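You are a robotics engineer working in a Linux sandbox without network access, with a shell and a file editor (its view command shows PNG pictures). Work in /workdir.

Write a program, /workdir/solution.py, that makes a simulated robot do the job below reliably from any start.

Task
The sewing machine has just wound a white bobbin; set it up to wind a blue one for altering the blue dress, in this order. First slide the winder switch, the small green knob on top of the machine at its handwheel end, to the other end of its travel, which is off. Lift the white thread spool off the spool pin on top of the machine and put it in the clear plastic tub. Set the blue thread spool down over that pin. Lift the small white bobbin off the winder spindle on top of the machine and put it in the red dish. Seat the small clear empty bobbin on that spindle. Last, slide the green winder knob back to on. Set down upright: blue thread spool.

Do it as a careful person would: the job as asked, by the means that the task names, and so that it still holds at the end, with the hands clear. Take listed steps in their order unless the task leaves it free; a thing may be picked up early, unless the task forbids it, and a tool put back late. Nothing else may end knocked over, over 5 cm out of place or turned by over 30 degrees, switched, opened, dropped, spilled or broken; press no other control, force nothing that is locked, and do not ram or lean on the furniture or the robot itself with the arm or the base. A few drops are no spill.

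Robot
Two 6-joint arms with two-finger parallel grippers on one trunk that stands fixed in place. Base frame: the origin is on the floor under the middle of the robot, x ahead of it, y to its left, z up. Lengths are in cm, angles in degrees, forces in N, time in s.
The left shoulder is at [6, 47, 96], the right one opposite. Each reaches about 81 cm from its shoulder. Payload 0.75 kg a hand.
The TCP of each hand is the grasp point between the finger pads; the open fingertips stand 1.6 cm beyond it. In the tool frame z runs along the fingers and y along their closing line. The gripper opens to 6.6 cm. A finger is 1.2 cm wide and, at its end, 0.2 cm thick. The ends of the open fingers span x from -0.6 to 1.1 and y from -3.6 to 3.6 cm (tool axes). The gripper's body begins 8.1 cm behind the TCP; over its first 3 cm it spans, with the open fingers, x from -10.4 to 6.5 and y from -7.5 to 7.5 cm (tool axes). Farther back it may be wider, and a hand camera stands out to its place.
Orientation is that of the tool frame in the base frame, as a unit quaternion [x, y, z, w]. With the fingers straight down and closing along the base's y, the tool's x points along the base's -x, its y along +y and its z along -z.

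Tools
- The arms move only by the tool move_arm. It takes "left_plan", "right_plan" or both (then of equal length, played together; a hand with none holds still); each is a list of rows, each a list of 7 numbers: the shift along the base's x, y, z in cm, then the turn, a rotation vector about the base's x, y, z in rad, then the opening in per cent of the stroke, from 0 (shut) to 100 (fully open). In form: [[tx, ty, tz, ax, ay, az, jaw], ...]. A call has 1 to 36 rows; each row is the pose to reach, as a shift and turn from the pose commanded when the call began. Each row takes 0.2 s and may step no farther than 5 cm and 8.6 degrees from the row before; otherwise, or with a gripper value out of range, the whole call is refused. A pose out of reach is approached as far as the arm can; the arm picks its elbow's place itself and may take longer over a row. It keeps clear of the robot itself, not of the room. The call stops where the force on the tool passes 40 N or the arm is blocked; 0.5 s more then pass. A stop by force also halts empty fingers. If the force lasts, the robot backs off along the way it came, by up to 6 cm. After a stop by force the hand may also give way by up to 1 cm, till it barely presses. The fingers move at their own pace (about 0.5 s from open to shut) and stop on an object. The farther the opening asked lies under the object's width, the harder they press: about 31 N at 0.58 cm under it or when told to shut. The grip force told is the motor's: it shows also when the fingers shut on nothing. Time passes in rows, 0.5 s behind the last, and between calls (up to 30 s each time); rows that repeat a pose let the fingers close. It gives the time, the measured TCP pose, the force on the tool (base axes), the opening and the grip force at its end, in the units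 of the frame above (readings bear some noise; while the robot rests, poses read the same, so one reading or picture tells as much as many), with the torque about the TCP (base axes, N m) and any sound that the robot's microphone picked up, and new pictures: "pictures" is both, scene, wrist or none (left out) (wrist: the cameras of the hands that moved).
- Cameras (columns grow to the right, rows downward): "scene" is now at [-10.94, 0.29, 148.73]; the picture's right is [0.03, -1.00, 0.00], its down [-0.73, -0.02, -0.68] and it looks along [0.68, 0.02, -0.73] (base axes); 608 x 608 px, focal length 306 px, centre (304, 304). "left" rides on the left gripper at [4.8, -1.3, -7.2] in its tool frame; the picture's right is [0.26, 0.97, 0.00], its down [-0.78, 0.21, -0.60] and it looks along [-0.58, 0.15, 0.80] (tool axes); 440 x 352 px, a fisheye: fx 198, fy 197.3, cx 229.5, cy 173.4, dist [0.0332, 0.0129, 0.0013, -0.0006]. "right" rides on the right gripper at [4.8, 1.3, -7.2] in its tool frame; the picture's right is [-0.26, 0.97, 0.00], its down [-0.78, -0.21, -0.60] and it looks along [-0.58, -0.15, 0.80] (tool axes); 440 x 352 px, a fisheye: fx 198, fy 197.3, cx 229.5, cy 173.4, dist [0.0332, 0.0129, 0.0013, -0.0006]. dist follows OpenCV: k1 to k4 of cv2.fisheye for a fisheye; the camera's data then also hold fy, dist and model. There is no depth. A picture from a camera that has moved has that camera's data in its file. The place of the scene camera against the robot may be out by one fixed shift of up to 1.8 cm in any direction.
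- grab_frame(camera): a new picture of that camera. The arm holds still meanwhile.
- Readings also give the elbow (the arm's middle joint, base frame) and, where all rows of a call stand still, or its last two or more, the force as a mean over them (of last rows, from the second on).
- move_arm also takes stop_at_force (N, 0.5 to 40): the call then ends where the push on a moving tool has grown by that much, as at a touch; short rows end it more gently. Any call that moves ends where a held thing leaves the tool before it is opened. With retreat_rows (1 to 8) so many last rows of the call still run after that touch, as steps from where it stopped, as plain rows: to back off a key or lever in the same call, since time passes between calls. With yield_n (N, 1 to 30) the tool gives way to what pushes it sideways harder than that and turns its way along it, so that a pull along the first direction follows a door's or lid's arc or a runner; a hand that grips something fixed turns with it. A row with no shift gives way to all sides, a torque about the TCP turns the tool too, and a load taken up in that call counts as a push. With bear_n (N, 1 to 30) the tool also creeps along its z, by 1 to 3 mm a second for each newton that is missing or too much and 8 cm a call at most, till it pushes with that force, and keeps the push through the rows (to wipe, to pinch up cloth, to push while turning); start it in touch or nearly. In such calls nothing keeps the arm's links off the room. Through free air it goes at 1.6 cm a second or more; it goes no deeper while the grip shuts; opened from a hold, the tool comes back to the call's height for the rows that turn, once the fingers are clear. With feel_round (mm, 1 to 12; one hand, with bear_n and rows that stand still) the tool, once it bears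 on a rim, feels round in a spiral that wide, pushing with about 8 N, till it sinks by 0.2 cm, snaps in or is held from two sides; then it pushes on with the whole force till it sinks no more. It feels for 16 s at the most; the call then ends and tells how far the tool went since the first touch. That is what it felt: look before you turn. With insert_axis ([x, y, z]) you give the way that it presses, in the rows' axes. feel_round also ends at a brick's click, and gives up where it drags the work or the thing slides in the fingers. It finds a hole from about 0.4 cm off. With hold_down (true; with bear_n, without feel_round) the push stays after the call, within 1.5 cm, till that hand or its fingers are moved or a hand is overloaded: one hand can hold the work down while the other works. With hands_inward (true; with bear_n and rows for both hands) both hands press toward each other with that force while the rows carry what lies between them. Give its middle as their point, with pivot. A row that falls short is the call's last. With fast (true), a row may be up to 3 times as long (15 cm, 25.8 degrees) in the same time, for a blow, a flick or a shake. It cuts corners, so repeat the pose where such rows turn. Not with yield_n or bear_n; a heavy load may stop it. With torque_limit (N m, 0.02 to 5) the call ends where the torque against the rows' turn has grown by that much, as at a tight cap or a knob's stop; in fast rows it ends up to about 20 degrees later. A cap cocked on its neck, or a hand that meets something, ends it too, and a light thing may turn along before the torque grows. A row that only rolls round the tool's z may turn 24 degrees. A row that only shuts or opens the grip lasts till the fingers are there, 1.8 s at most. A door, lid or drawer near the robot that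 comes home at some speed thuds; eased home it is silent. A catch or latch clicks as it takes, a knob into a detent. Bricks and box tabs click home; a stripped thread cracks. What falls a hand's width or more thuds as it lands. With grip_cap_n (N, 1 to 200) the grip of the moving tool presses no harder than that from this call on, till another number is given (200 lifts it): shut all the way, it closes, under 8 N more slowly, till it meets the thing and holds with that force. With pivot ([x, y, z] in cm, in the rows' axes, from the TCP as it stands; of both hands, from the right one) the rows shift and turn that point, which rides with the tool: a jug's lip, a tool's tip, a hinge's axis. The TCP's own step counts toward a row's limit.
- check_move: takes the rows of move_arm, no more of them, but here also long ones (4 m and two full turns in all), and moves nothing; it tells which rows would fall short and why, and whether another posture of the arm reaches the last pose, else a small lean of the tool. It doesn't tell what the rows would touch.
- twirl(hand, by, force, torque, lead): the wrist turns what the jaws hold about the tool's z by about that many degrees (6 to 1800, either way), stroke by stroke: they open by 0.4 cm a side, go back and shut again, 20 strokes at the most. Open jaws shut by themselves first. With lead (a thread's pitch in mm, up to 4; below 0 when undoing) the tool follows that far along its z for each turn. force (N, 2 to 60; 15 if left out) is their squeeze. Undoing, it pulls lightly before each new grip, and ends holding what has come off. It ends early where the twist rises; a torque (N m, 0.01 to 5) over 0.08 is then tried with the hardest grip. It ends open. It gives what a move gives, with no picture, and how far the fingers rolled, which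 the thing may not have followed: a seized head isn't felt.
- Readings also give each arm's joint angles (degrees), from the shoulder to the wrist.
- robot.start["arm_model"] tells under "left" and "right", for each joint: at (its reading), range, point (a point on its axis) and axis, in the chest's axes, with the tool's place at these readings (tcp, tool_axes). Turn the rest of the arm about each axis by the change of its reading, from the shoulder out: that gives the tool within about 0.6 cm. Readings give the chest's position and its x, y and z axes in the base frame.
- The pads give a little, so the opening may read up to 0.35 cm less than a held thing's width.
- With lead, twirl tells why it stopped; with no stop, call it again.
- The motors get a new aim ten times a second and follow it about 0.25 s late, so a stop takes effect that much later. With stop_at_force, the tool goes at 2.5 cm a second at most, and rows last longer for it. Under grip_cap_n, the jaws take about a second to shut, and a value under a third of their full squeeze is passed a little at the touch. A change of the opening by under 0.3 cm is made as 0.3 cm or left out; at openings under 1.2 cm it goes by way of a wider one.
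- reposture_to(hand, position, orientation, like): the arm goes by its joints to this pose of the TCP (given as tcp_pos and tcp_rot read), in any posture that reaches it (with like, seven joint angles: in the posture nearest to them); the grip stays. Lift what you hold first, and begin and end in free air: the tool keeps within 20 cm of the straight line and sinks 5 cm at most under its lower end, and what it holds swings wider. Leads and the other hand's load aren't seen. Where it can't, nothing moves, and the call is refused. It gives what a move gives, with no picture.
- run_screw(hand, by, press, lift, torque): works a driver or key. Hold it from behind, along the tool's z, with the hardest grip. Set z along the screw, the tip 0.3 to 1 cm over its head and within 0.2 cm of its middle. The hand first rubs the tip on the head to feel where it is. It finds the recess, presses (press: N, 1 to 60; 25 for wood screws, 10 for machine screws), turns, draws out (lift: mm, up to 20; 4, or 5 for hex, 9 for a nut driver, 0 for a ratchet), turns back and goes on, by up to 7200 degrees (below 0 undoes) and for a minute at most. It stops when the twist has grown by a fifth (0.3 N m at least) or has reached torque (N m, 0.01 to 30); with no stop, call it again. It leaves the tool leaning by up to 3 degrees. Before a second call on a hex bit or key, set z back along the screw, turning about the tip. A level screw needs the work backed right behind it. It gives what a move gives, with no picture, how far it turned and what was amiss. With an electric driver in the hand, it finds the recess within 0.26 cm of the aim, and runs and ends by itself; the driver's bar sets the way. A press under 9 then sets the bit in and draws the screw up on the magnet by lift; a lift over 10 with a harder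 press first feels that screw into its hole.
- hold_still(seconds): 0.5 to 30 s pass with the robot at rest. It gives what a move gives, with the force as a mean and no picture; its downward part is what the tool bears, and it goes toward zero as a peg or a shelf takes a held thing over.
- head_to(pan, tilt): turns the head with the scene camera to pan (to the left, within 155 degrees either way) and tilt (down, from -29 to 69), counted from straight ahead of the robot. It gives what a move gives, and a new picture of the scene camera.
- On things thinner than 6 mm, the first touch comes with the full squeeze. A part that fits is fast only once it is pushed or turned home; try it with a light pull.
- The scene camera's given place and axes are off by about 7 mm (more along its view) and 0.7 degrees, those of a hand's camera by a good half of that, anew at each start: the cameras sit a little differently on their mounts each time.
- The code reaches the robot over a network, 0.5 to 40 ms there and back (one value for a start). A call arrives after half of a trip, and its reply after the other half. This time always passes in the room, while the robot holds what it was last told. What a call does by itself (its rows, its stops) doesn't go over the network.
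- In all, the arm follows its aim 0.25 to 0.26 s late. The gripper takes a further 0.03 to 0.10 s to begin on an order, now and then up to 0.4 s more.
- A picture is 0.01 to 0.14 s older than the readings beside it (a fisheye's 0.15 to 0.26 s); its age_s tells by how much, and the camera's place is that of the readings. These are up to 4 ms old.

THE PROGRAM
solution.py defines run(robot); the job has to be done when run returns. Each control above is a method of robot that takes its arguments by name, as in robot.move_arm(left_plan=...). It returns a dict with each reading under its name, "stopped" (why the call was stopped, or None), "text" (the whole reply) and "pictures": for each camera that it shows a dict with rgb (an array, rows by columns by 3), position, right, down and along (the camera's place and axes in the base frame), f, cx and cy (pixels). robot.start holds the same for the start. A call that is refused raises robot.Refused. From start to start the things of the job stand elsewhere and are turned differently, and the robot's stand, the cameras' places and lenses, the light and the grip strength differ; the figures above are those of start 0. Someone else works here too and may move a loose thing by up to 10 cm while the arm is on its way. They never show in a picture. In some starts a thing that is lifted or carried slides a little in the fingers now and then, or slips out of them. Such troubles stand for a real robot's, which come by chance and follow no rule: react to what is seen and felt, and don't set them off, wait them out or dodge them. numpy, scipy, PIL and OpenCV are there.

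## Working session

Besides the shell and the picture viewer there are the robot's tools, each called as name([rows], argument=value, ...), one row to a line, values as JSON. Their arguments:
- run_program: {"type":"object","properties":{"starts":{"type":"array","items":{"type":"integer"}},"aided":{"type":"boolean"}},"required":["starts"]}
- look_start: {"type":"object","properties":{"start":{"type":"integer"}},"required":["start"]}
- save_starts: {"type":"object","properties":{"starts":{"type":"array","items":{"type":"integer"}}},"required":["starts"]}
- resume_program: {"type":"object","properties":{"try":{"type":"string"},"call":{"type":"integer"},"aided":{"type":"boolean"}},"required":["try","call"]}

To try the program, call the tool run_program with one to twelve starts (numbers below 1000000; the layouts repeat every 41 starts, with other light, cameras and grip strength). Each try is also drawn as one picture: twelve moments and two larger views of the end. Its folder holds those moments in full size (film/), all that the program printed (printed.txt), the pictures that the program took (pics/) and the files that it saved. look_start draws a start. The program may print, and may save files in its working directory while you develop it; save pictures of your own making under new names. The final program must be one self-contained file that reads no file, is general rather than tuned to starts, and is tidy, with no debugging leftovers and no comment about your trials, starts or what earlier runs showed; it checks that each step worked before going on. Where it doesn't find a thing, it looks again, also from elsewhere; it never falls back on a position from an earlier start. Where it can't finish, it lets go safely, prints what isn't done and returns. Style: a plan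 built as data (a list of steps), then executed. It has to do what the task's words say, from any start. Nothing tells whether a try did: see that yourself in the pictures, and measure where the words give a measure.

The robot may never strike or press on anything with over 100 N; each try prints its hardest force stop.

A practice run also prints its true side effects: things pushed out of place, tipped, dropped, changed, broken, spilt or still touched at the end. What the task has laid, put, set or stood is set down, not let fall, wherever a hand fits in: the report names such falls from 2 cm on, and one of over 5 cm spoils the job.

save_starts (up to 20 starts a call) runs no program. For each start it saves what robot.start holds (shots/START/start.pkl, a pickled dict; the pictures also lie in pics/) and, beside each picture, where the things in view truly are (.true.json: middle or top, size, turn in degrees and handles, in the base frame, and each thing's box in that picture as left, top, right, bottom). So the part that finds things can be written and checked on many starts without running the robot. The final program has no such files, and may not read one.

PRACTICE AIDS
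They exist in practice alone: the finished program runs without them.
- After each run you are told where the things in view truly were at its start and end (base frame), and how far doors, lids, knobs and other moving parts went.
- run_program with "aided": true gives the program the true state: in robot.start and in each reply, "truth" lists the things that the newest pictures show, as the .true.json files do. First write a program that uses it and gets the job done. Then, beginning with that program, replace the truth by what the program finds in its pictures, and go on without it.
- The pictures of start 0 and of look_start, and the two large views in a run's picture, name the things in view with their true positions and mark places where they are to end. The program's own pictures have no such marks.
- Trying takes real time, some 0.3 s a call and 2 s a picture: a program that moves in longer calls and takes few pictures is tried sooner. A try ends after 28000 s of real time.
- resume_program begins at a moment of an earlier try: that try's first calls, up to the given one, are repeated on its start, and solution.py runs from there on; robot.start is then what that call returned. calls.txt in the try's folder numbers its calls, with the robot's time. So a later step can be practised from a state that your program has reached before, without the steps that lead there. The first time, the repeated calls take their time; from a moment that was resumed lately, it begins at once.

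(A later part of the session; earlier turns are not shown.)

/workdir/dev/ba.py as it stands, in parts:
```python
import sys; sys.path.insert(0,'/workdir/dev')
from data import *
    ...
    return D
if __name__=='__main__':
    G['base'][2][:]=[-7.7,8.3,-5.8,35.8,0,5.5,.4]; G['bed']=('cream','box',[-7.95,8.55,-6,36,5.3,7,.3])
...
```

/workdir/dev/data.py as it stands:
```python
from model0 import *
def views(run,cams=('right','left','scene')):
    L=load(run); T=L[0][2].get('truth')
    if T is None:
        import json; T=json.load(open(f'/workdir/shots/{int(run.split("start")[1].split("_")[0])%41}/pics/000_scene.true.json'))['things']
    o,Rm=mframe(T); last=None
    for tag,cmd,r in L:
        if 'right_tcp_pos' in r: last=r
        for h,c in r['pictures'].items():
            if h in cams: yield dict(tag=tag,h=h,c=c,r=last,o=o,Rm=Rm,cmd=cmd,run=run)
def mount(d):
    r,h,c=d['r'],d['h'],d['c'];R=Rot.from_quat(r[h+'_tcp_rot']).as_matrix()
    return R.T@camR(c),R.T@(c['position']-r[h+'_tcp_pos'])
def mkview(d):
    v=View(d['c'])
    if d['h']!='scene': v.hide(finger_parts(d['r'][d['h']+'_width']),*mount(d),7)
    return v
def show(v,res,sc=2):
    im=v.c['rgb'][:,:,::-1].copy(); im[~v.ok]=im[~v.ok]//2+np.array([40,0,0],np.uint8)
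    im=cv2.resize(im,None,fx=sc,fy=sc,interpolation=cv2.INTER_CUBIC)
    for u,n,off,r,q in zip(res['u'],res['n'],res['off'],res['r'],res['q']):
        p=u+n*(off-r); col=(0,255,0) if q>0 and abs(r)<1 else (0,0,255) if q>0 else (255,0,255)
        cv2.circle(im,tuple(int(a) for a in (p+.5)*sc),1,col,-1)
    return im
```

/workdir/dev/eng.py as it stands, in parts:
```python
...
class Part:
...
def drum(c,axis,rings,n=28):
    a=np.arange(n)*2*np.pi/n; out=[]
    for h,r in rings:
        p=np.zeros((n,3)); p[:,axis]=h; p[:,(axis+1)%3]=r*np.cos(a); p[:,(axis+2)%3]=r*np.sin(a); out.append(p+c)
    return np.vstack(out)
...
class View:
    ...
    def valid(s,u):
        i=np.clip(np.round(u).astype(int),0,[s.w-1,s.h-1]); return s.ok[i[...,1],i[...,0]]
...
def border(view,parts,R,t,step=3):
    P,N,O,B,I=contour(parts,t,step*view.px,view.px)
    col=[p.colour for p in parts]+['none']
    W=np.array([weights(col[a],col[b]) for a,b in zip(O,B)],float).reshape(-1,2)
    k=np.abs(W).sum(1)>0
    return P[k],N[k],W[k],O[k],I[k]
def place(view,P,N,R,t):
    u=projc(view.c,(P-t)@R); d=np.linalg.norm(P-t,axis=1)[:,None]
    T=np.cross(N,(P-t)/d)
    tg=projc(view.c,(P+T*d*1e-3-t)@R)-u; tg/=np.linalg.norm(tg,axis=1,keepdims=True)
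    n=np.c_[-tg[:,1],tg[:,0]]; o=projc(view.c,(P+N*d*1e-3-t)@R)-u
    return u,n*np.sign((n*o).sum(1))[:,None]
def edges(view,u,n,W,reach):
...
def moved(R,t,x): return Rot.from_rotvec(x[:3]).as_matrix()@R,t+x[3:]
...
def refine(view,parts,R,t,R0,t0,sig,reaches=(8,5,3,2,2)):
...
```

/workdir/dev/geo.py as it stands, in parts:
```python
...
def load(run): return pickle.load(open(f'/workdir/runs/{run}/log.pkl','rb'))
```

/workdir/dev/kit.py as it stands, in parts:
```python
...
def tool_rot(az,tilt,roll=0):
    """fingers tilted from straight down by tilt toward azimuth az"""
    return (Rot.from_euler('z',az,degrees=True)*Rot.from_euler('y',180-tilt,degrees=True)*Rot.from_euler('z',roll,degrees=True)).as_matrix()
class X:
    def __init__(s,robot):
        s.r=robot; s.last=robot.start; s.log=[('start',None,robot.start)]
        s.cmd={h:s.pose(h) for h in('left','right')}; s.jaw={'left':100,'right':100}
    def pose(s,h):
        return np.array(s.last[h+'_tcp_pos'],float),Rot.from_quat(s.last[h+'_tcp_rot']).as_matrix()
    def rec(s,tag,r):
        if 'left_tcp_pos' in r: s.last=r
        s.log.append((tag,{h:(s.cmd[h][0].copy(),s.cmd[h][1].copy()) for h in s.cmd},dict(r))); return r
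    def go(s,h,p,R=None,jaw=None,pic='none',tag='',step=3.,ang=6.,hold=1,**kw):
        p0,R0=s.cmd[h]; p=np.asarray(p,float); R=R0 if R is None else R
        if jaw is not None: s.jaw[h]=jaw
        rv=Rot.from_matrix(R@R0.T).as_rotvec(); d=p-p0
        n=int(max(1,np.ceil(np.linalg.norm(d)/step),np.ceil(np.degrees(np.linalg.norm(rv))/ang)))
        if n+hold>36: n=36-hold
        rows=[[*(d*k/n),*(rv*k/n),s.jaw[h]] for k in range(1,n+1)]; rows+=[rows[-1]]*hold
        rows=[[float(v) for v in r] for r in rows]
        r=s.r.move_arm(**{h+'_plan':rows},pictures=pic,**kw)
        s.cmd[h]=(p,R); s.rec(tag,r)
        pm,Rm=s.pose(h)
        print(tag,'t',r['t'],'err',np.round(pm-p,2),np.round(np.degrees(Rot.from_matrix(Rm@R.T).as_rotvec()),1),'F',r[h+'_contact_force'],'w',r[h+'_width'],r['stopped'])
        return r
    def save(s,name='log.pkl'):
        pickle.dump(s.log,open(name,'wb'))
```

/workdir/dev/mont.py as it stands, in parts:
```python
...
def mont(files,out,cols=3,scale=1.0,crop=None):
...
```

```bash
cd /workdir; cat > dev/kin.py <<'EOF'
import numpy as np
from scipy.spatial.transform import Rotation as Rot
def rz(a): c,s=np.cos(a),np.sin(a); return np.array([[c,-s,0],[s,c,0],[0,0,1]])
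def ry(a): c,s=np.cos(a),np.sin(a); return np.array([[c,0,s],[0,1,0],[-s,0,c]])
UP,OFF,FORE,HAND=30.,6.,30.,20.
def fk(q,S):
    """q: yaw, shoulder, elbow, forearm roll, wrist pitch, wrist roll (rad, right-hand convention)"""
    R1=rz(q[0]);R2=R1@ry(q[1]);E=S+R2@[OFF,0,UP];R3=R2@ry(q[2]);W=E+R3@[0,0,FORE]
    R4=R3@rz(q[3]);R5=R4@ry(q[4]);R6=R5@rz(q[5]);p=W+R6[:,2]*HAND
    axes=np.array([R1[:,2],R1[:,1],R1[:,1],R3[:,2],R4[:,1],R6[:,2]]);pts=np.array([S,S,E,W,W,W])
    return p,R6,axes,pts
def ik(p,R,S):
    w=p-R[:,2]*HAND-S; q0=np.arctan2(w[1],w[0]); r=np.hypot(w[0],w[1]); d=np.hypot(r,w[2]); U=np.hypot(UP,OFF); a=np.arctan2(OFF,UP)
    c=(d*d-U*U-FORE**2)/(2*U*FORE)
    if abs(c)>1: return None
    b=np.arccos(c); q1=np.arctan2(r,w[2])-np.arctan2(FORE*np.sin(b),U+FORE*np.cos(b))-a; q2=b+a
    M=(rz(q0)@ry(q1+q2)).T@R
    return np.array([q0,q1,q2,np.arctan2(M[1,2],M[0,2]),np.arccos(np.clip(M[2,2],-1,1)),np.arctan2(M[2,1],-M[2,0])])
def shoulder(h): return np.array([6,47. if h=='left' else -47.,96])
def qread(r,h): return np.radians(np.array(r[h+'_joint angles'])[[0,1,3,4,5,6]])*([1,1,1,1,1,1] if h=='right' else [-1,1,1,-1,1,-1])
def pread(r,h): return np.array(r[h+'_tcp_pos'],float),Rot.from_quat(r[h+'_tcp_rot']).as_matrix()
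EOF
cat > /tmp/a.py <<'EOF'
import sys; sys.path.insert(0,'dev')
from data import *; from kin import *
np.set_printoptions(suppress=True,linewidth=200,precision=2)
D=pickle.load(open('/tmp/D1.pkl','rb'))
for d in D:
    if d['h']!='right' or d['run'] not in('004_start4','004_start16'): continue
    h=d['h'];p,R=pread(d['r'],h);q=ik(p,R,shoulder(h)); Rc,tc=mount(d)
    Rt=d['Rm']@d['R']@Rc.T; pt=d['Rm']@d['p']+d['o']-Rt@tc
    qt=ik(pt,Rt,shoulder(h)); qc=ik(*d['cmd'][h],shoulder(h)) if d['cmd'] else q
    sd=np.sqrt(np.diag(np.linalg.inv(d['res']['H'])))
    print(d['run'][-3:],d['tag'].ljust(5),round(d['res']['inl'],2),'rot',np.degrees(Rot.from_matrix(R.T@Rt).as_rotvec()).round(1),'pos',(pt-p),'dq',np.degrees(qt-q).round(1) if qt is not None else None,'q-cmd',np.degrees(q-qc).round(1) if qc is not None else None,'chk',np.abs(np.degrees(q-qread(d['r'],h))).max().round(1))
EOF
python3 /tmp/a.py
```

```text
rt4 a     0.78 rot [ 0.2  1.4 -3.2] pos [ 0.13 -0.58 -0.03] dq [-0.8  0.6 -0.9 -0.1  1.7 -4. ] q-cmd [ 0.3 -0.6  1.2 -0.2 -0.2  0.2] chk 0.1
rt4 b     0.69 rot [ 0.2  1.3 -3.5] pos [ 0.1  -0.65 -0.11] dq [-0.7  0.3 -0.5  0.   1.5 -4.2] q-cmd [ 0.1 -0.6  1.4 -0.1 -0.1  0.1] chk 0.2
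rt4 c     0.74 rot [ 0.3  1.3 -3.5] pos [ 0.14 -0.6  -0.06] dq [-0.6  0.5 -1.  -0.1  1.8 -4. ] q-cmd [-0.1 -0.3  1.4 -0.1 -0.3 -0. ] chk 0.1
rt4 c2    0.75 rot [-1.1  1.1 -2.9] pos [ 0.32 -0.47 -0.08] dq [-0.6  1.8 -3.1 -0.1  2.9 -3. ] q-cmd [-0.1 -0.5  1.7  0.4 -0.8 -0.2] chk 0.2
rt4 c3    0.74 rot [-0.7  1.  -3.6] pos [ 0.33 -0.46 -0.02] dq [-0.7  1.2 -1.9  0.2  2.1 -4.2] q-cmd [-0.3  1.9  0.4  0.5 -0.5 -0.5] chk 0.2
rt4 e     0.78 rot [-0.1  1.5 -3.7] pos [ 0.17 -0.57 -0.4 ] dq [-0.8  0.2 -0.3  1.   1.5 -4.9] q-cmd [ 0.1  1.7  0.7 -0.3 -0.4  0.2] chk 0.2
rt4 f     0.72 rot [ 0.1  1.2 -3.8] pos [ 0.15 -0.58 -0.36] dq [-0.6  0.  -0.   0.5  1.2 -4.6] q-cmd [-0.1 -0.3  1.6 -0.2 -0.5  0. ] chk 0.1
rt4 f2    0.83 rot [ 0.2  1.  -3.7] pos [ 0.2  -0.56 -0.46] dq [-0.6 -0.   0.4  0.3  0.6 -4.2] q-cmd [ 0.1 -0.6  2.1 -0.4 -1.2  0.2] chk 0.3
rt4 f3    0.81 rot [ 0.3  1.4 -3.5] pos [ 0.37 -0.6  -0.38] dq [-0.7  0.3 -0.4  0.3  1.4 -4.1] q-cmd [-0.   2.4  0.3 -0.4 -0.6  0.2] chk 0.2
rt4 f4    0.84 rot [ 0.9  0.7 -3.6] pos [ 0.27 -0.57 -0.07] dq [-0.5  0.2 -0.3 -0.3  1.1 -4.1] q-cmd [ 0.4  1.6  0.8 -0.3 -1.  -0.1] chk 0.2
rt4 g     0.74 rot [-1.8  1.8 -3.4] pos [ 0.39 -0.38 -0.05] dq [-1.   2.  -2.9 -0.1  3.8 -3.8] q-cmd [-0.2  1.3  0.6  0.5 -0.7 -0.5] chk 0.1
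rt4 g2    0.79 rot [-1.4  0.5 -3. ] pos [ 0.23 -0.27  0.11] dq [-0.3  2.  -3.5 -0.   3.  -2.7] q-cmd [-0.3 -0.5  1.4  0.7 -0.4  0.1] chk 0.2
rt4 h     0.68 rot [-1.3  0.9 -3.6] pos [ 0.3  -0.25  0.19] dq [-0.6  1.5 -2.3  0.2  2.4 -4.1] q-cmd [-0.3  1.3  0.7  0.5 -0.2 -0.6] chk 0.2
rt4 i     0.63 rot [-1.3  1.2 -3.8] pos [ 0.04 -0.21  0.29] dq [-0.2  0.6 -1.9 -1.6  2.7 -2.5] q-cmd [-0.  -0.5  0.6  0.5 -0.2 -0.7] chk 0.1
rt4 j     0.65 rot [-1.3  0.6 -3. ] pos [ 0.14 -0.33  0.4 ] dq [-0.2  0.4 -1.9 -1.6  2.4 -1.6] q-cmd [-0.3 -0.2  0.9  0.4  0.1 -0.2] chk 0.1
rt4 j2    0.66 rot [-1.2  0.8 -3.8] pos [ 0.03 -0.13  0.19] dq [-0.6  0.2 -1.2 -2.9  2.3 -1.3] q-cmd [-0.8  1.4  0.3  2.   0.6 -2.8] chk 0.5
rt4 j3    0.79 rot [-0.5  1.4 -3.8] pos [ 0.07 -0.52 -0.18] dq [-1.5  0.4 -0.5  2.5  1.7 -7.3] q-cmd [-0.2  0.7  0.6  0.2 -0.7 -0.3] chk 0.1
rt4 j4    0.81 rot [ 1.1  0.4 -3.8] pos [ 0.4  -0.85 -0.22] dq [-1.  -0.4  0.6  0.   0.3 -4.5] q-cmd [ 0.1 -0.6  1.2 -0.3 -0.2  0. ] chk 0.1
t16 a     0.51 rot [-4.6  1.6 -0.5] pos [0.1  0.03 1.2 ] dq [-3.8  1.5 -3.9  5.7  3.3 -3.7] q-cmd [ 0.  -0.5  0.5  0.   0.2  0.1] chk 0.1
t16 b     0.7 rot [-2.3 -1.4 -0.3] pos [-0.69  0.19  0.18] dq [-0.2 -1.7  2.   2.1 -2.  -0.9] q-cmd [ 0.1 -0.5  1.  -0.1  0.   0.4] chk 0.2
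t16 c     0.7 rot [-2.  -1.4  0.2] pos [-0.56  0.13  0.23] dq [-0.2 -1.6  2.1  2.  -2.1 -0.8] q-cmd [ 0.1 -0.5  1.4 -0.1 -0.3  0.2] chk 0.1
t16 c2    0.73 rot [ 0.1 -3.4 -0.4] pos [-0.21  0.07  0.5 ] dq [-0.9 -1.7  2.3  2.8 -2.5 -2. ] q-cmd [ 0.  -0.3  0.9  0.3 -0.3  0.1] chk 0.1
t16 c3    0.74 rot [-1.5 -2.9 -0.5] pos [-0.33  0.24  0.49] dq [-0.8 -1.5  1.4  2.9 -1.8 -1.9] q-cmd [-0.4  1.3  0.4  0.6 -0.7 -0.8] chk 0.2
t16 e     0.85 rot [-1.2 -0.7  1.3] pos [-0.56 -0.07  0.16] dq [ 0.  -1.2  1.4  1.3 -1.2  0.4] q-cmd [ 0.2  0.6 -0.  -0.5  0.   0.5] chk 0.2
t16 f     0.81 rot [-0.9 -1.1  1.1] pos [-0.53 -0.22  0.25] dq [ 0.  -1.5  1.9  0.7 -1.8  0.6] q-cmd [ 0.2 -0.4  1.1 -0.1 -0.1  0. ] chk 0.2
t16 f2    0.87 rot [-1.2 -1.5  0.8] pos [-0.48 -0.17  0.11] dq [-0.1 -1.7  2.8  0.9 -2.9  0.2] q-cmd [ 0.3 -0.4  1.5 -0.5 -1.2  0.3] chk 0.2
t16 f3    0.86 rot [-1.3 -0.9  0.7] pos [-0.48  0.01  0.12] dq [ 0.1 -1.2  1.8  1.  -1.9  0.3] q-cmd [-0.2 -0.5  1.9 -0.2 -1.3  0.2] chk 0.2
t16 f4    0.8 rot [-2.4  0.3 -0.6] pos [-0.8   0.36 -0.1 ] dq [ 0.3 -1.1  1.4  1.9 -1.6 -0.5] q-cmd [ 0.2  1.7  0.7 -0.6 -0.5 -0.2] chk 0.1
t16 g     0.67 rot [-1.  -2.3  0.5] pos [ 0.12 -0.06  0.92] dq [-1.7 -0.4 -0.5  3.3  0.5 -2.1] q-cmd [-0.2  1.1 -0.1  0.4 -0.2 -0.1] chk 0.1
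t16 g2    0.75 rot [ 1.4 -3.5 -1. ] pos [-0.13  0.1   0.49] dq [-1.4 -1.6  1.8  3.1 -1.9 -2.2] q-cmd [-0.2 -0.1  0.3  0.7  0.6 -0. ] chk 0.1
t16 h     0.75 rot [-0.6 -3.3 -0.5] pos [-0.07  0.28  0.45] dq [-1.4 -1.3  0.8  3.  -1.1 -2.4] q-cmd [-0.5  1.2 -0.3  0.7  0.4 -0.6] chk 0.1
t16 i     0.62 rot [ 0.2 -1.8  0.6] pos [ 0.41 -0.58  0.82] dq [-2.3 -0.5 -0.6  2.1  1.4 -2.3] q-cmd [ 0.  -0.6  0.1  0.4  0.4 -0.4] chk 0.2
t16 j     0.6 rot [ 3.4 -0.9  0.6] pos [ 0.49 -0.68  0.55] dq [-1.5 -1.6  1.5  2.3 -1.8 -1.9] q-cmd [-0.6 -0.3  0.9  0.4  0.3 -0.5] chk 0.1
t16 j2    0.65 rot [ 2.4 -1.3  1.4] pos [ 0.21 -0.98  0.4 ] dq [-1.3 -1.7  1.3  2.2 -1.6 -1.6] q-cmd [-0.2  1.   0.   1.1  0.4 -1.2] chk 0.1
t16 j3    0.77 rot [-1.2 -1.   1.7] pos [-0.47  0.06  0.16] dq [ 0.2 -1.6  1.   1.4 -0.7  0.5] q-cmd [ 0.1 -0.1  1.3 -0.3 -0.3  0.4] chk 0.3
t16 j4    0.79 rot [-1.3  1.5  0.2] pos [-0.91 -0.06 -0.51] dq [ 0.7 -0.7  1.   1.8 -0.4 -0. ] q-cmd [ 0.1 -0.6  1.3 -0.1 -0.4  0.2] chk 0.1
```

```bash
cd /workdir; cat > /tmp/a.py <<'EOF'
import sys; sys.path.insert(0,'dev')
from data import *; from kin import *
from scipy.optimize import least_squares
np.set_printoptions(suppress=True,linewidth=200,precision=2)
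D=pickle.load(open('/tmp/D1.pkl','rb'))
def torque(q,S):
    p,R,ax,pt=fk(q,S); E,W=pt[2],pt[3]
    ms=[((S+E)/2,.8,1),((E+W)/2,.8,2),(W+R[:,2]*8-R[:,0]*1.5,.9,5)]
    return np.array([sum(ax[j]@np.cross(c-pt[j],[0,0,-9.8*m]) for c,m,k in ms if j<=k) for j in range(6)])/100
for run in ('003_start0','004_start4','004_start2','004_start16'):
  for mode in ('A','Ag','T','Tg'):
    h='right';S=shoulder(h)
    V=[d for d in D if d['h']==h and d['run']==run and d['res']['inl']>.58]
    for d in V: d['q']=ik(*pread(d['r'],h),S); d['tq']=torque(d['q'],S); d['L']=np.linalg.cholesky(d['res']['H']).T
    def res(x,raw=False):
        e=[]
        for d in V:
            p,R,_,_=fk(d['q']+x[:6]+(x[12:18]*d['tq'] if 'g' in mode else 0),S)
            if 'T' in mode: p=p+x[18:21]; R=Rot.from_rotvec(x[21:24]).as_matrix()@R
            Rc,tc=mount(d); Rk=R@Rot.from_rotvec(x[6:9]).as_matrix()@Rc; pk=p+R@(tc+x[9:12])
            er=np.r_[Rot.from_matrix(d['Rm'].T@Rk@d['R'].T).as_rotvec(),d['Rm'].T@(pk-d['o'])-d['p']]
            e.append(np.r_[np.degrees(er[:3]),er[3:]] if raw else np.r_[er[:3]/.004,er[3:]/.07])
        if raw: return np.array(e)
        return np.r_[np.concatenate(e),x[:6]/.05,x[6:9]/.05,x[9:12]/.5,x[12:18]/.05,x[18:21]/2,x[21:]/.05]
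    s=least_squares(res,np.zeros(24),loss='soft_l1'); x=s.x; e=res(x,True)
    print(run,mode,len(V),'mad',np.median(abs(e),0),'dq',np.degrees(x[:6]).round(1),'mrot',np.degrees(x[6:9]).round(1),x[9:12],'g',np.degrees(x[12:18]).round(1),x[18:21],np.degrees(x[21:]).round(1))
EOF
python3 /tmp/a.py
```

```text
003_start0 A 11 mad [0.13 0.1  0.13 0.11 0.1  0.08] dq [-1.5 -1.   1.3  4.7 -1.3 -0.8] mrot [ 0.1 -0.  -0. ] [-0.2  -0.44 -0.5 ] g [0. 0. 0. 0. 0. 0.] [0. 0. 0.] [0. 0. 0.]
003_start0 Ag 11 mad [0.06 0.09 0.09 0.1  0.09 0.08] dq [-1.5 -0.7  2.3  4.6 -1.2 -0.7] mrot [ 0.  -0.6 -0. ] [-0.2  -0.43 -0.38] g [-0.  -0.  -0.3  1.   1.7 -0.1] [0. 0. 0.] [0. 0. 0.]
003_start0 T 11 mad [0.06 0.12 0.17 0.03 0.07 0.03] dq [-0.9 -0.8  0.7  5.3 -0.9 -0.2] mrot [-0.4 -0.4 -0.5] [-0.17  0.08  0.  ] g [-0.  0.  0. -0. -0. -0.] [ 0.4  -1.27  0.17] [-1.  -0.3 -0.8]
003_start0 Tg 11 mad [0.07 0.1  0.17 0.03 0.1  0.04] dq [-1.  -0.4 -0.3  5.5 -0.7 -0.2] mrot [-0.4 -0.9 -0.6] [-0.22  0.12  0.11] g [ 0.  -0.   0.2  1.1 -0.4 -0.1] [ 0.3  -1.39  0.31] [-1.4 -0.2 -0.8]
004_start4 A 18 mad [0.12 0.1  0.11 0.06 0.04 0.1 ] dq [-0.1  0.6 -0.3 -0.5  1.2 -2.4] mrot [-0.3 -0.1 -1. ] [-0.06 -0.48 -0.32] g [0. 0. 0. 0. 0. 0.] [0. 0. 0.] [0. 0. 0.]
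004_start4 Ag 18 mad [0.14 0.12 0.13 0.06 0.05 0.07] dq [-0.1  0.7 -1.7 -0.6  1.  -2.3] mrot [-0.4 -0.1 -1.1] [-0.12 -0.46 -0.36] g [-0.  -0.   0.4 -0.2 -0.2 -0.1] [0. 0. 0.] [0. 0. 0.]
004_start4 T 18 mad [0.15 0.11 0.2  0.06 0.03 0.06] dq [ 0.3  0.1  0.3 -0.2  1.2 -2. ] mrot [-0.5 -0.1 -1. ] [ 0.01 -0.25 -0.29] g [ 0.  0. -0. -0. -0. -0.] [ 0.69 -0.33  0.12] [-0.3 -0.6 -0.1]
004_start4 Tg 18 mad [0.13 0.08 0.16 0.06 0.03 0.06] dq [ 0.3  0.2 -0.6 -0.4  0.9 -2. ] mrot [-0.4 -0.3 -1. ] [ 0.02 -0.26 -0.17] g [ 0.  -0.   0.3  0.3  0.3 -0.2] [ 0.58 -0.27  0.28] [-0.2 -0.3 -0. ]
004_start2 A 17 mad [0.12 0.12 0.15 0.06 0.06 0.07] dq [ 0.3 -0.2  0.5 -1.1 -0.1 -1.3] mrot [-0.5  0.5 -0.8] [-0.17 -0.24  0.96] g [0. 0. 0. 0. 0. 0.] [0. 0. 0.] [0. 0. 0.]
004_start2 Ag 17 mad [0.1  0.15 0.15 0.04 0.05 0.07] dq [ 0.2 -0.1 -0.8 -1.1 -0.2 -1.2] mrot [-0.5  0.2 -0.8] [-0.32 -0.22  0.87] g [-0.  -0.   0.4  0.7 -0.2 -0.2] [0. 0. 0.] [0. 0. 0.]
004_start2 T 17 mad [0.1  0.12 0.12 0.06 0.03 0.06] dq [ 0.4 -0.6  0.8 -1.2 -0.1 -0.9] mrot [-0.3  0.5 -0.9] [-0.15 -0.03  0.77] g [-0.  0.  0.  0. -0.  0.] [ 0.45 -0.04 -0.15] [ 0.1 -0.   0.2]
004_start2 Tg 17 mad [0.07 0.14 0.13 0.05 0.03 0.05] dq [ 0.4 -0.8 -0.2 -1.3 -0.4 -0.9] mrot [-0.1  0.2 -0.9] [-0.17 -0.03  0.9 ] g [-0.   0.   0.4  0.6 -0.  -0.2] [0.42 0.01 0.1 ] [0.2 0.4 0.2]
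004_start16 A 17 mad [0.11 0.15 0.16 0.07 0.05 0.12] dq [-0.6 -0.3  0.4  2.8 -1.5 -0.8] mrot [ 0.5 -0.3 -0.7] [ 0.46  0.01 -0.35] g [0. 0. 0. 0. 0. 0.] [0. 0. 0.] [0. 0. 0.]
004_start16 Ag 17 mad [0.11 0.16 0.18 0.05 0.04 0.11] dq [-0.6 -0.4 -0.3  2.7 -1.6 -0.8] mrot [ 0.4 -0.3 -0.7] [ 0.41  0.02 -0.36] g [ 0.   0.   0.2  0.2  0.2 -0.2] [0. 0. 0.] [0. 0. 0.]
004_start16 T 17 mad [0.13 0.1  0.13 0.06 0.04 0.06] dq [-0.6  0.6 -0.4  3.  -1.4 -0.8] mrot [ 0.  -0.1 -0.9] [ 0.04 -0.03 -0.15] g [ 0.  0.  0. -0. -0. -0.] [-0.58 -0.61  0.07] [-0.  -0.6 -0.4]
004_start16 Tg 17 mad [0.08 0.08 0.16 0.05 0.04 0.07] dq [-0.6  0.9 -0.8  2.9 -1.6 -0.7] mrot [ 0.1 -0.4 -0.8] [-0.   -0.01 -0.03] g [-0.  -0.1  0.1  0.7  0.5 -0.1] [-0.61 -0.63  0.31] [ 0.  -0.5 -0.2]
```

```bash
cd /workdir; cat > dev/fba.py <<'EOF'
import sys; sys.path.insert(0,'/workdir/dev')
from data import *
np.set_printoptions(suppress=True,linewidth=200,precision=2)
F=np.array([.57,-.32,.05,.2,1.65, 1.7,.58,-3.7,2.37,-3.6, -2.4,.75,-5.2,2.5, 1.4,-4.9,1.1,.7,2.7, -2,1.7,.78,2.7, 1.65])
def fverts(F,width):
    out=[]
    for s in(-1,1):
        f=lambda pts:np.array(pts,float)*[1,s,1]+[0,s*width/2,0]
        out.append(f([[F[0],F[2],F[4]],[F[1],F[2],F[23]],[F[0],F[3],F[4]-.001],[F[1],F[3],F[23]-.001],[F[5],F[6],F[7]],[F[5],F[8],F[9]],[F[10],F[11],F[12]],[F[10],F[13],F[12]],[1.5,.75,-5.5],[1.5,2.5,-5.5]]))
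        out.append(f(drum([F[14],0,F[15]],1,[(F[17],F[16]),(F[18],F[16])],24)))
        out.append(f([[x,y,z] for x in(F[19],F[20]) for y in(F[21],F[22]) for z in(-5.4,-6.9)]))
    return out
def fparts(F,w): return [Part('f','black',v) for v in fverts(F,w)]
if __name__=='__main__':
    D=[]
    for run in ['003_start0','004_start4','004_start2','004_start16']:
        for d in views(run,('right','left')):
            if d['tag'] in('e','f','f3','g','jaw70','jaw45','jaw30','j4','lc','lh','lb','le'): D.append(d)
    for s in range(30):
        r=pickle.load(open(f'/workdir/shots/{s}/start.pkl','rb'))
        for h in('right','left'): D.append(dict(c=r['pictures'][h],r=r,h=h,run=f's{s}',tag='start'))
    for d in D:
        d['v']=v=View(d['c']); d['w']=d['r'][d['h']+'_width']; d['R0'],d['p0']=mount(d); v.ok[318:]=False
        d['R'],d['p'],d['res']=refine(v,fparts(F,d['w']),d['R0'],d['p0'],d['R0'],d['p0'],[.01]*3+[.35]*3,(25,18,12,8,5,3))
    F0=F.copy()
    for reach in (5,4,3,2,2):
        bl=[]
        for d in D:
            v=d['v'];pp=fparts(F,d['w']);R,p=d['R'],d['p']
            P,N,W,O,I=border(v,pp,R,p); u,n=place(v,P,N,R,p); k=v.valid(u)
            P,N,W,O,I,u,n=[a[k] for a in(P,N,W,O,I,u,n)]
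            off,q=edges(v,u,n,W,reach); J=jac(v,P,n,R,p); A=np.zeros((len(P),len(F)))
            V0=fverts(F,d['w']); ia,ib,uu=I[:,0].astype(int),I[:,1].astype(int),I[:,2:]
            for j in range(len(F)):
                V1=fverts(F+1e-3*np.eye(len(F))[j],d['w'])
                for o in range(6):
                    m=O==o; dV=(V1[o]-V0[o])/1e-3
                    A[m,j]=-(J[m,3:]*((1-uu[m])*dV[ia[m]]+uu[m]*dV[ib[m]])).sum(1)
            wt=1 if d['tag']=='start' else .05
            bl.append([J,A,off,q,np.r_[Rot.from_matrix(d['R0']@R.T).as_rotvec(),d['p0']-p],np.diag(wt/np.array([.006]*3+[.25]*3)**2),np.zeros(6)])
        dth=np.zeros(len(F))
        for it in range(6):
            sc=max(.5,reach*.7**(it+1)); S=np.eye(len(F))*50; b=(F0-F)*50; keep=[]
            for J,A,off,q,x0,Pi,x in bl:
                r=off-J@x-A@dth; w=q/(1+(r/sc)**2)**2
                H=J.T@(J*w[:,None])+Pi; C=J.T@(A*w[:,None]); g=J.T@(w*off)+Pi@x0; Hi=np.linalg.inv(H)
                S+=A.T@(A*w[:,None])-C.T@Hi@C; b+=A.T@(w*off)-C.T@Hi@g; keep.append((Hi,C,g))
            dth=np.linalg.solve(S,b)
            for x,(Hi,C,g) in zip(bl,keep): x[6]=Hi@(g-C@dth)
        for d,x in zip(D,bl): d['R'],d['p']=moved(d['R'],d['p'],x[6]); r=x[2]-x[0]@x[6]-x[1]@dth; d['inl']=np.mean((abs(r)<1)&(x[3]>0))
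        F+=dth; print(np.mean([d['inl'] for d in D]),F)
    for d in D:
        if d['run'] in('004_start4','004_start2','s2','s4') and d['h']=='right': print(d['run'],d['tag'],round(d['inl'],2),np.degrees(Rot.from_matrix(d['R']@d['R0'].T).as_rotvec()),d['p']-d['p0'])
    S=[d for d in D if d['tag']=='start']
    E=np.array([np.r_[np.degrees(Rot.from_matrix(d['R']@d['R0'].T).as_rotvec()),d['p']-d['p0']] for d in S]); print(E.mean(0),E.std(0),abs(E).max(0),np.array([d['p0'] for d in S[::2]]).std(0),np.array([d['inl'] for d in S]))
    np.save('/workdir/dev/F.npy',F)
    from mont import mont
    out=[]
    for d in [D[0],D[4],D[6],D[-1]]:
        _,_,res=refine(d['v'],fparts(F,d['w']),d['R'],d['p'],d['R0'],d['p0'],[.01]*3+[.35]*3,(2,)); out.append(show(d['v'],res)[180:])
    mont(out,'/tmp/m.png',2,.8)
EOF
time python3 dev/fba.py
```

```text
0.5237600042136611 [ 0.73 -0.2   0.02  0.18  1.44  1.78  0.58 -3.7   2.31 -3.72 -2.58  0.72 -5.21  2.5   1.66 -5.03  0.95  0.72  2.48 -1.84  1.78  0.7   2.57  1.43]
0.6546202739427561 [ 0.66 -0.33  0.08  0.28  1.76  1.71  0.58 -3.7   2.4  -3.37 -2.82  0.76 -5.12  2.5   1.64 -4.96  0.99  0.82  2.65 -1.95  1.78  0.8   2.72  1.75]
0.7229988922849689 [ 0.67 -0.32  0.07  0.27  1.78  1.71  0.58 -3.7   2.43 -3.36 -2.81  0.75 -5.14  2.5   1.64 -4.92  0.98  0.83  2.68 -2.02  1.77  0.82  2.74  1.77]
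0.7342838983402373 [ 0.7  -0.28  0.04  0.26  1.72  1.71  0.58 -3.7   2.44 -3.37 -2.75  0.71 -5.16  2.5   1.63 -4.9   0.98  0.77  2.67 -2.03  1.77  0.81  2.72  1.71]
0.7442164758071907 [ 0.71 -0.26  0.02  0.25  1.68  1.72  0.58 -3.7   2.45 -3.4  -2.73  0.69 -5.21  2.5   1.63 -4.9   0.98  0.75  2.67 -1.99  1.77  0.78  2.73  1.67]
004_start4 jaw70 0.46 [ 0.56 -0.31  0.5 ] [-0.12 -0.37 -0.07]
004_start4 jaw45 0.71 [-0.2  -0.11 -0.09] [-0.01 -0.26 -0.2 ]
004_start4 jaw30 0.65 [-0.33 -0.14 -0.46] [ 0.   -0.32 -0.2 ]
004_start4 e 0.83 [-0.17 -0.17 -0.2 ] [ 0.01 -0.31 -0.19]
004_start4 f 0.82 [-0.19 -0.1  -0.25] [-0.01 -0.33 -0.16]
004_start4 f3 0.84 [-0.2  -0.25 -0.23] [ 0.01 -0.3  -0.18]
004_start4 g 0.81 [-0.15 -0.1  -0.2 ] [-0.02 -0.32 -0.18]
004_start4 j4 0.83 [-0.18 -0.17 -0.22] [ 0.02 -0.27 -0.21]
004_start2 jaw70 0.74 [-0.33  0.54 -0.01] [-0.11 -0.04  0.84]
004_start2 jaw45 0.71 [-0.35  0.48 -0.16] [-0.11 -0.06  0.86]
004_start2 jaw30 0.72 [-0.16  0.37 -0.23] [-0.1  -0.07  0.9 ]
004_start2 e 0.84 [-0.32  0.38  0.03] [-0.14 -0.04  0.91]
004_start2 f 0.85 [-0.24  0.29 -0.07] [-0.12 -0.03  0.9 ]
004_start2 f3 0.91 [-0.32  0.29  0.02] [-0.11 -0.04  0.88]
004_start2 g 0.92 [-0.28  0.29  0.08] [-0.11 -0.    0.93]
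004_start2 j4 0.93 [-0.21  0.41 -0.02] [-0.14 -0.02  0.9 ]
s2 start 0.79 [-0.28  0.41  0.01] [-0.12 -0.04  0.87]
s4 start 0.76 [-0.16 -0.16  0.03] [-0.   -0.24 -0.21]
[-0.12 -0.02  0.03 -0.01  0.04 -0.08] [0.27 0.18 0.27 0.35 0.28 0.46] [0.7  0.49 0.99 0.78 0.63 1.06] [0.03 0.02 0.03] [0.67 0.35 0.8  0.73 0.79 0.93 0.67 0.71 0.76 0.84 0.76 0.34 0.76 0.71 0.76 0.86 0.46 0.88 0.76 0.88 0.31 0.91 0.62 0.87 0.76 0.77 0.66 0.67 0.68 0.9  0.78 0.39 0.84 0.41 0.72 0.74 0.7  0.88 0.74
 0.68 0.63 0.44 0.79 0.84 0.81 0.72 0.75 0.47 0.78 0.78 0.57 0.67 0.79 0.76 0.81 0.74 0.79 0.76 0.74 0.34]
real	0m36.697s
user	0m31.736s
sys	0m5.069s
```

View /tmp/m.png

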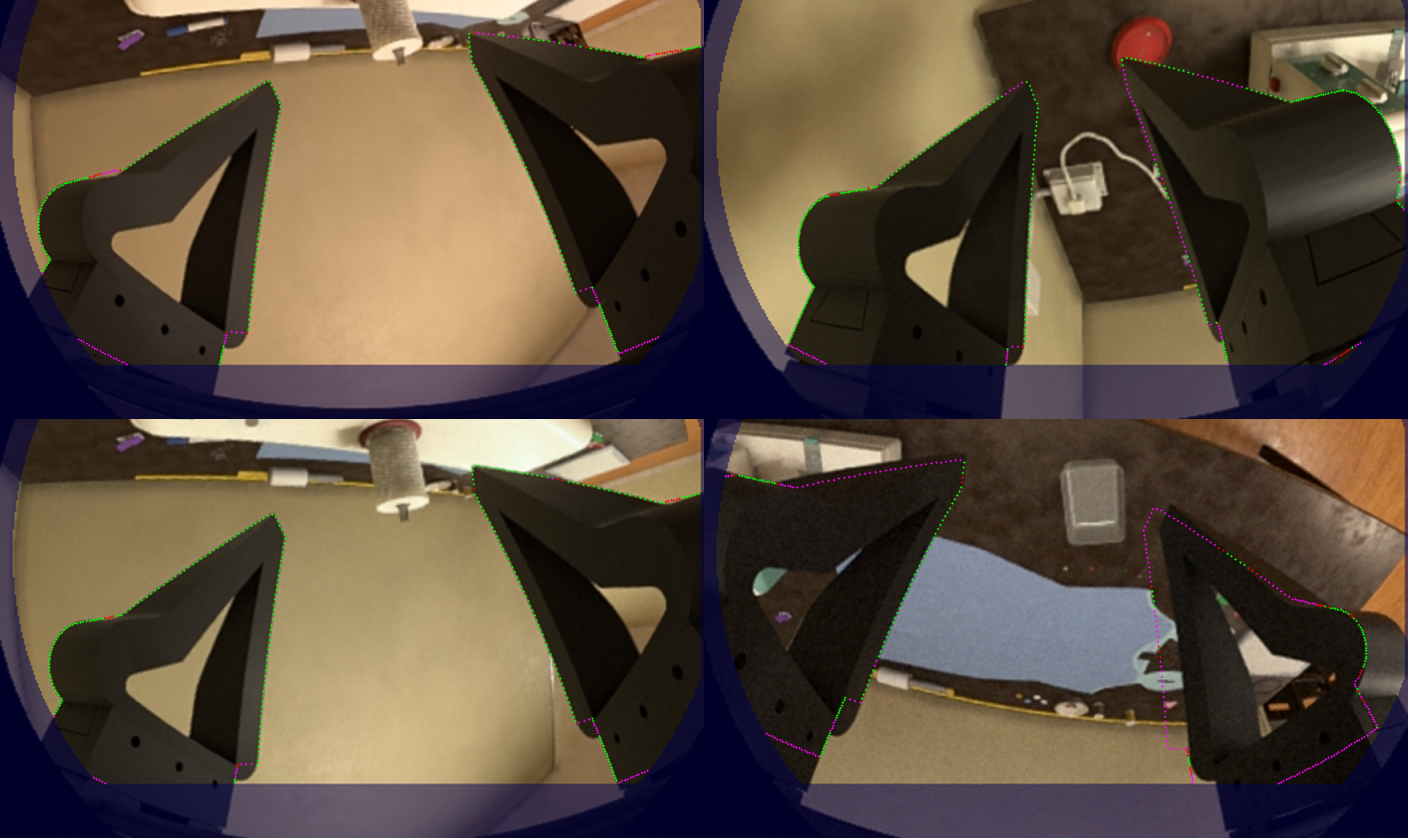

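```bash
cd /workdir; sed -i "s/^        print(tag,'t'/        if VERB: print(tag,'t'/; s/^class X:/VERB=False\nclass X:/" dev/kit.py; cat > dev/e3.py <<'EOF'
def run(robot):
    x=X(robot); h='right'; S=shoulder(h)
    def seq(qs,tag):
        p0,R0=x.cmd[h]; rows=[]
        for q in qs:
            p,R,_,_=fk(q,S); rows.append([float(v) for v in [*(p-p0),*Rot.from_matrix(R@R0.T).as_rotvec(),100]])
        r=robot.move_arm(right_plan=rows,pictures='none'); x.cmd[h]=(p,R); x.rec(tag,r)
    try:
      for P,Rr in (([52,-7,115],tool_rot(40,48)),([48,-34,88],tool_rot(70,35))):
        x.go(h,[44,-30,116],tool_rot(40,30),tag='via')
        x.go(h,P,Rr,tag='go')
        for k in range(3): x.rec('hold',robot.hold_still(seconds=1.0*(k+1)))
        q0=ik(*x.cmd[h],S); d=np.radians([.1,.35,-.25,.2,.2,.2]); q=q0.copy()
        for sgn,n in((1,12),(-1,24),(1,12)):
            for k in range(n):
                q=q+sgn*d; seq([q],'step')
        x.rec('hold',robot.hold_still(seconds=3))
        for k in range(4):
            q=q0+np.radians(np.random.RandomState(k).uniform(-.5,.5,6))
            seq([q+d*a for a in (6,6,-5,-5,4,4,-3,-3,2,2,-1,-1,0)],'dith')
    finally:
        x.save()
EOF
cat dev/kit.py dev/kin.py dev/e3.py > solution.py
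```

```text
(no output)
```

run_program(starts=[4])

```text
start 4: the program ran to its end; ended at 127 s after 116 calls; force stops 0; side effects: none; picture: runs/005_start4/film.png
truly, at the start (base frame, cm): winder switch middle [51.0, -17.2, 104.9], slid to 1.4 (shut 0.0, open 1.4); thread spool middle [53.0, -6.0, 106.4], turned -90.0 degrees; notions tub middle [39.2, 59.2, 78.5], turned -4.0 degrees; thread spool middle [56.6, -39.6, 78.1], turned -73.0 degrees; spool pin top [53.0, -6.0, 104.3], turned -90.0 degrees; wound bobbin middle [51.0, -14.5, 105.0], turned -90.0 degrees; pin dish middle [42.7, -39.4, 77.5], turned -48.0 degrees; empty bobbin middle [55.1, -34.6, 76.6], turned 174.0 degrees; bobbin winder top [51.0, -14.5, 104.4], turned -90.0 degrees; handwheel middle [51.5, -22.1, 98.8], turned to -0.0 degrees (shut 0.0, open 360.0); stitch pattern dial middle [43.8, -14.3, 98.1], turned to 0.0 degrees (shut 0.0, open 90.0); stitch length dial middle [43.8, -14.3, 90.5], turned to 0.0 degrees (shut 0.0, open 180.0)
truly, at the end (base frame, cm): winder switch middle [51.0, -17.2, 104.9], slid to 1.4 (shut 0.0, open 1.4); thread spool middle [53.0, -6.0, 106.4], turned -90.0 degrees; notions tub middle [39.2, 59.2, 78.5], turned -4.0 degrees; thread spool middle [56.6, -39.6, 78.1], turned -73.0 degrees; spool pin top [53.0, -6.0, 104.3], turned -90.0 degrees; wound bobbin middle [51.0, -14.5, 105.0], turned -90.0 degrees; pin dish middle [42.7, -39.4, 77.5], turned -48.0 degrees; empty bobbin middle [55.1, -34.6, 76.6], turned 174.0 degrees; bobbin winder top [51.0, -14.5, 104.4], turned -90.0 degrees; sewing pin middle [43.2, -39.1, 78.3], turned 128.0 degrees; sewing pin middle [42.0, -39.9, 78.3], turned -48.0 degrees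; power switch middle [48.0, -21.1, 86.4], slid to -0.0 (shut 0.0, open 1.4); handwheel middle [51.5, -22.1, 98.8], turned to -0.0 degrees (shut 0.0, open 360.0); stitch length dial middle [43.8, -14.3, 90.5], turned to 0.0 degrees (shut 0.0, open 180.0); white pocket piece middle [67.0, -32.5, 76.1], its own corners [[62.3, -25.7, 76.1], [60.9, -36.5, 76.1], [71.4, -39.0, 76.5], [72.8, -28.3, 76.3]], 100% lying open; stitch pattern dial middle [43.8, -14.3, 98.1], turned to 0.0 degrees (shut 0.0, open 90.0)
truly, parts that move: winder switch slides from 0 (shut) to 14 (open) mm: 14 at the start, 14 to 14 on the way, 14 at the end; handwheel turns from 0 (shut) to 360 (open) degrees: -0 at the start, -0 to -0 on the way, -0 at the end; stitch pattern dial turns from 0 (shut) to 90 (open) degrees: 0 at the start, 0 to 0 on the way, 0 at the end; stitch length dial turns from 0 (shut) to 180 (open) degrees: 0 at the start, 0 to 0 on the way, 0 at the end; reverse lever slides from 0 (shut) to 12 (open) mm: -0 at the start, -0 to -0 on the way, -0 at the end; presser foot lever turns from 0 (shut) to 20 (open) degrees: 19.9 at the start, 19.9 to 19.9 on the way, 19.9 at the end; start button slides from 0 (shut) to 2 (open) mm: -0 at the start, -0 to -0 on the way, -0 at the end; power switch slides from 0 (shut) to 14 (open) mm: -0 at the start, -0 to -0 on the way, -0 at the end
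```

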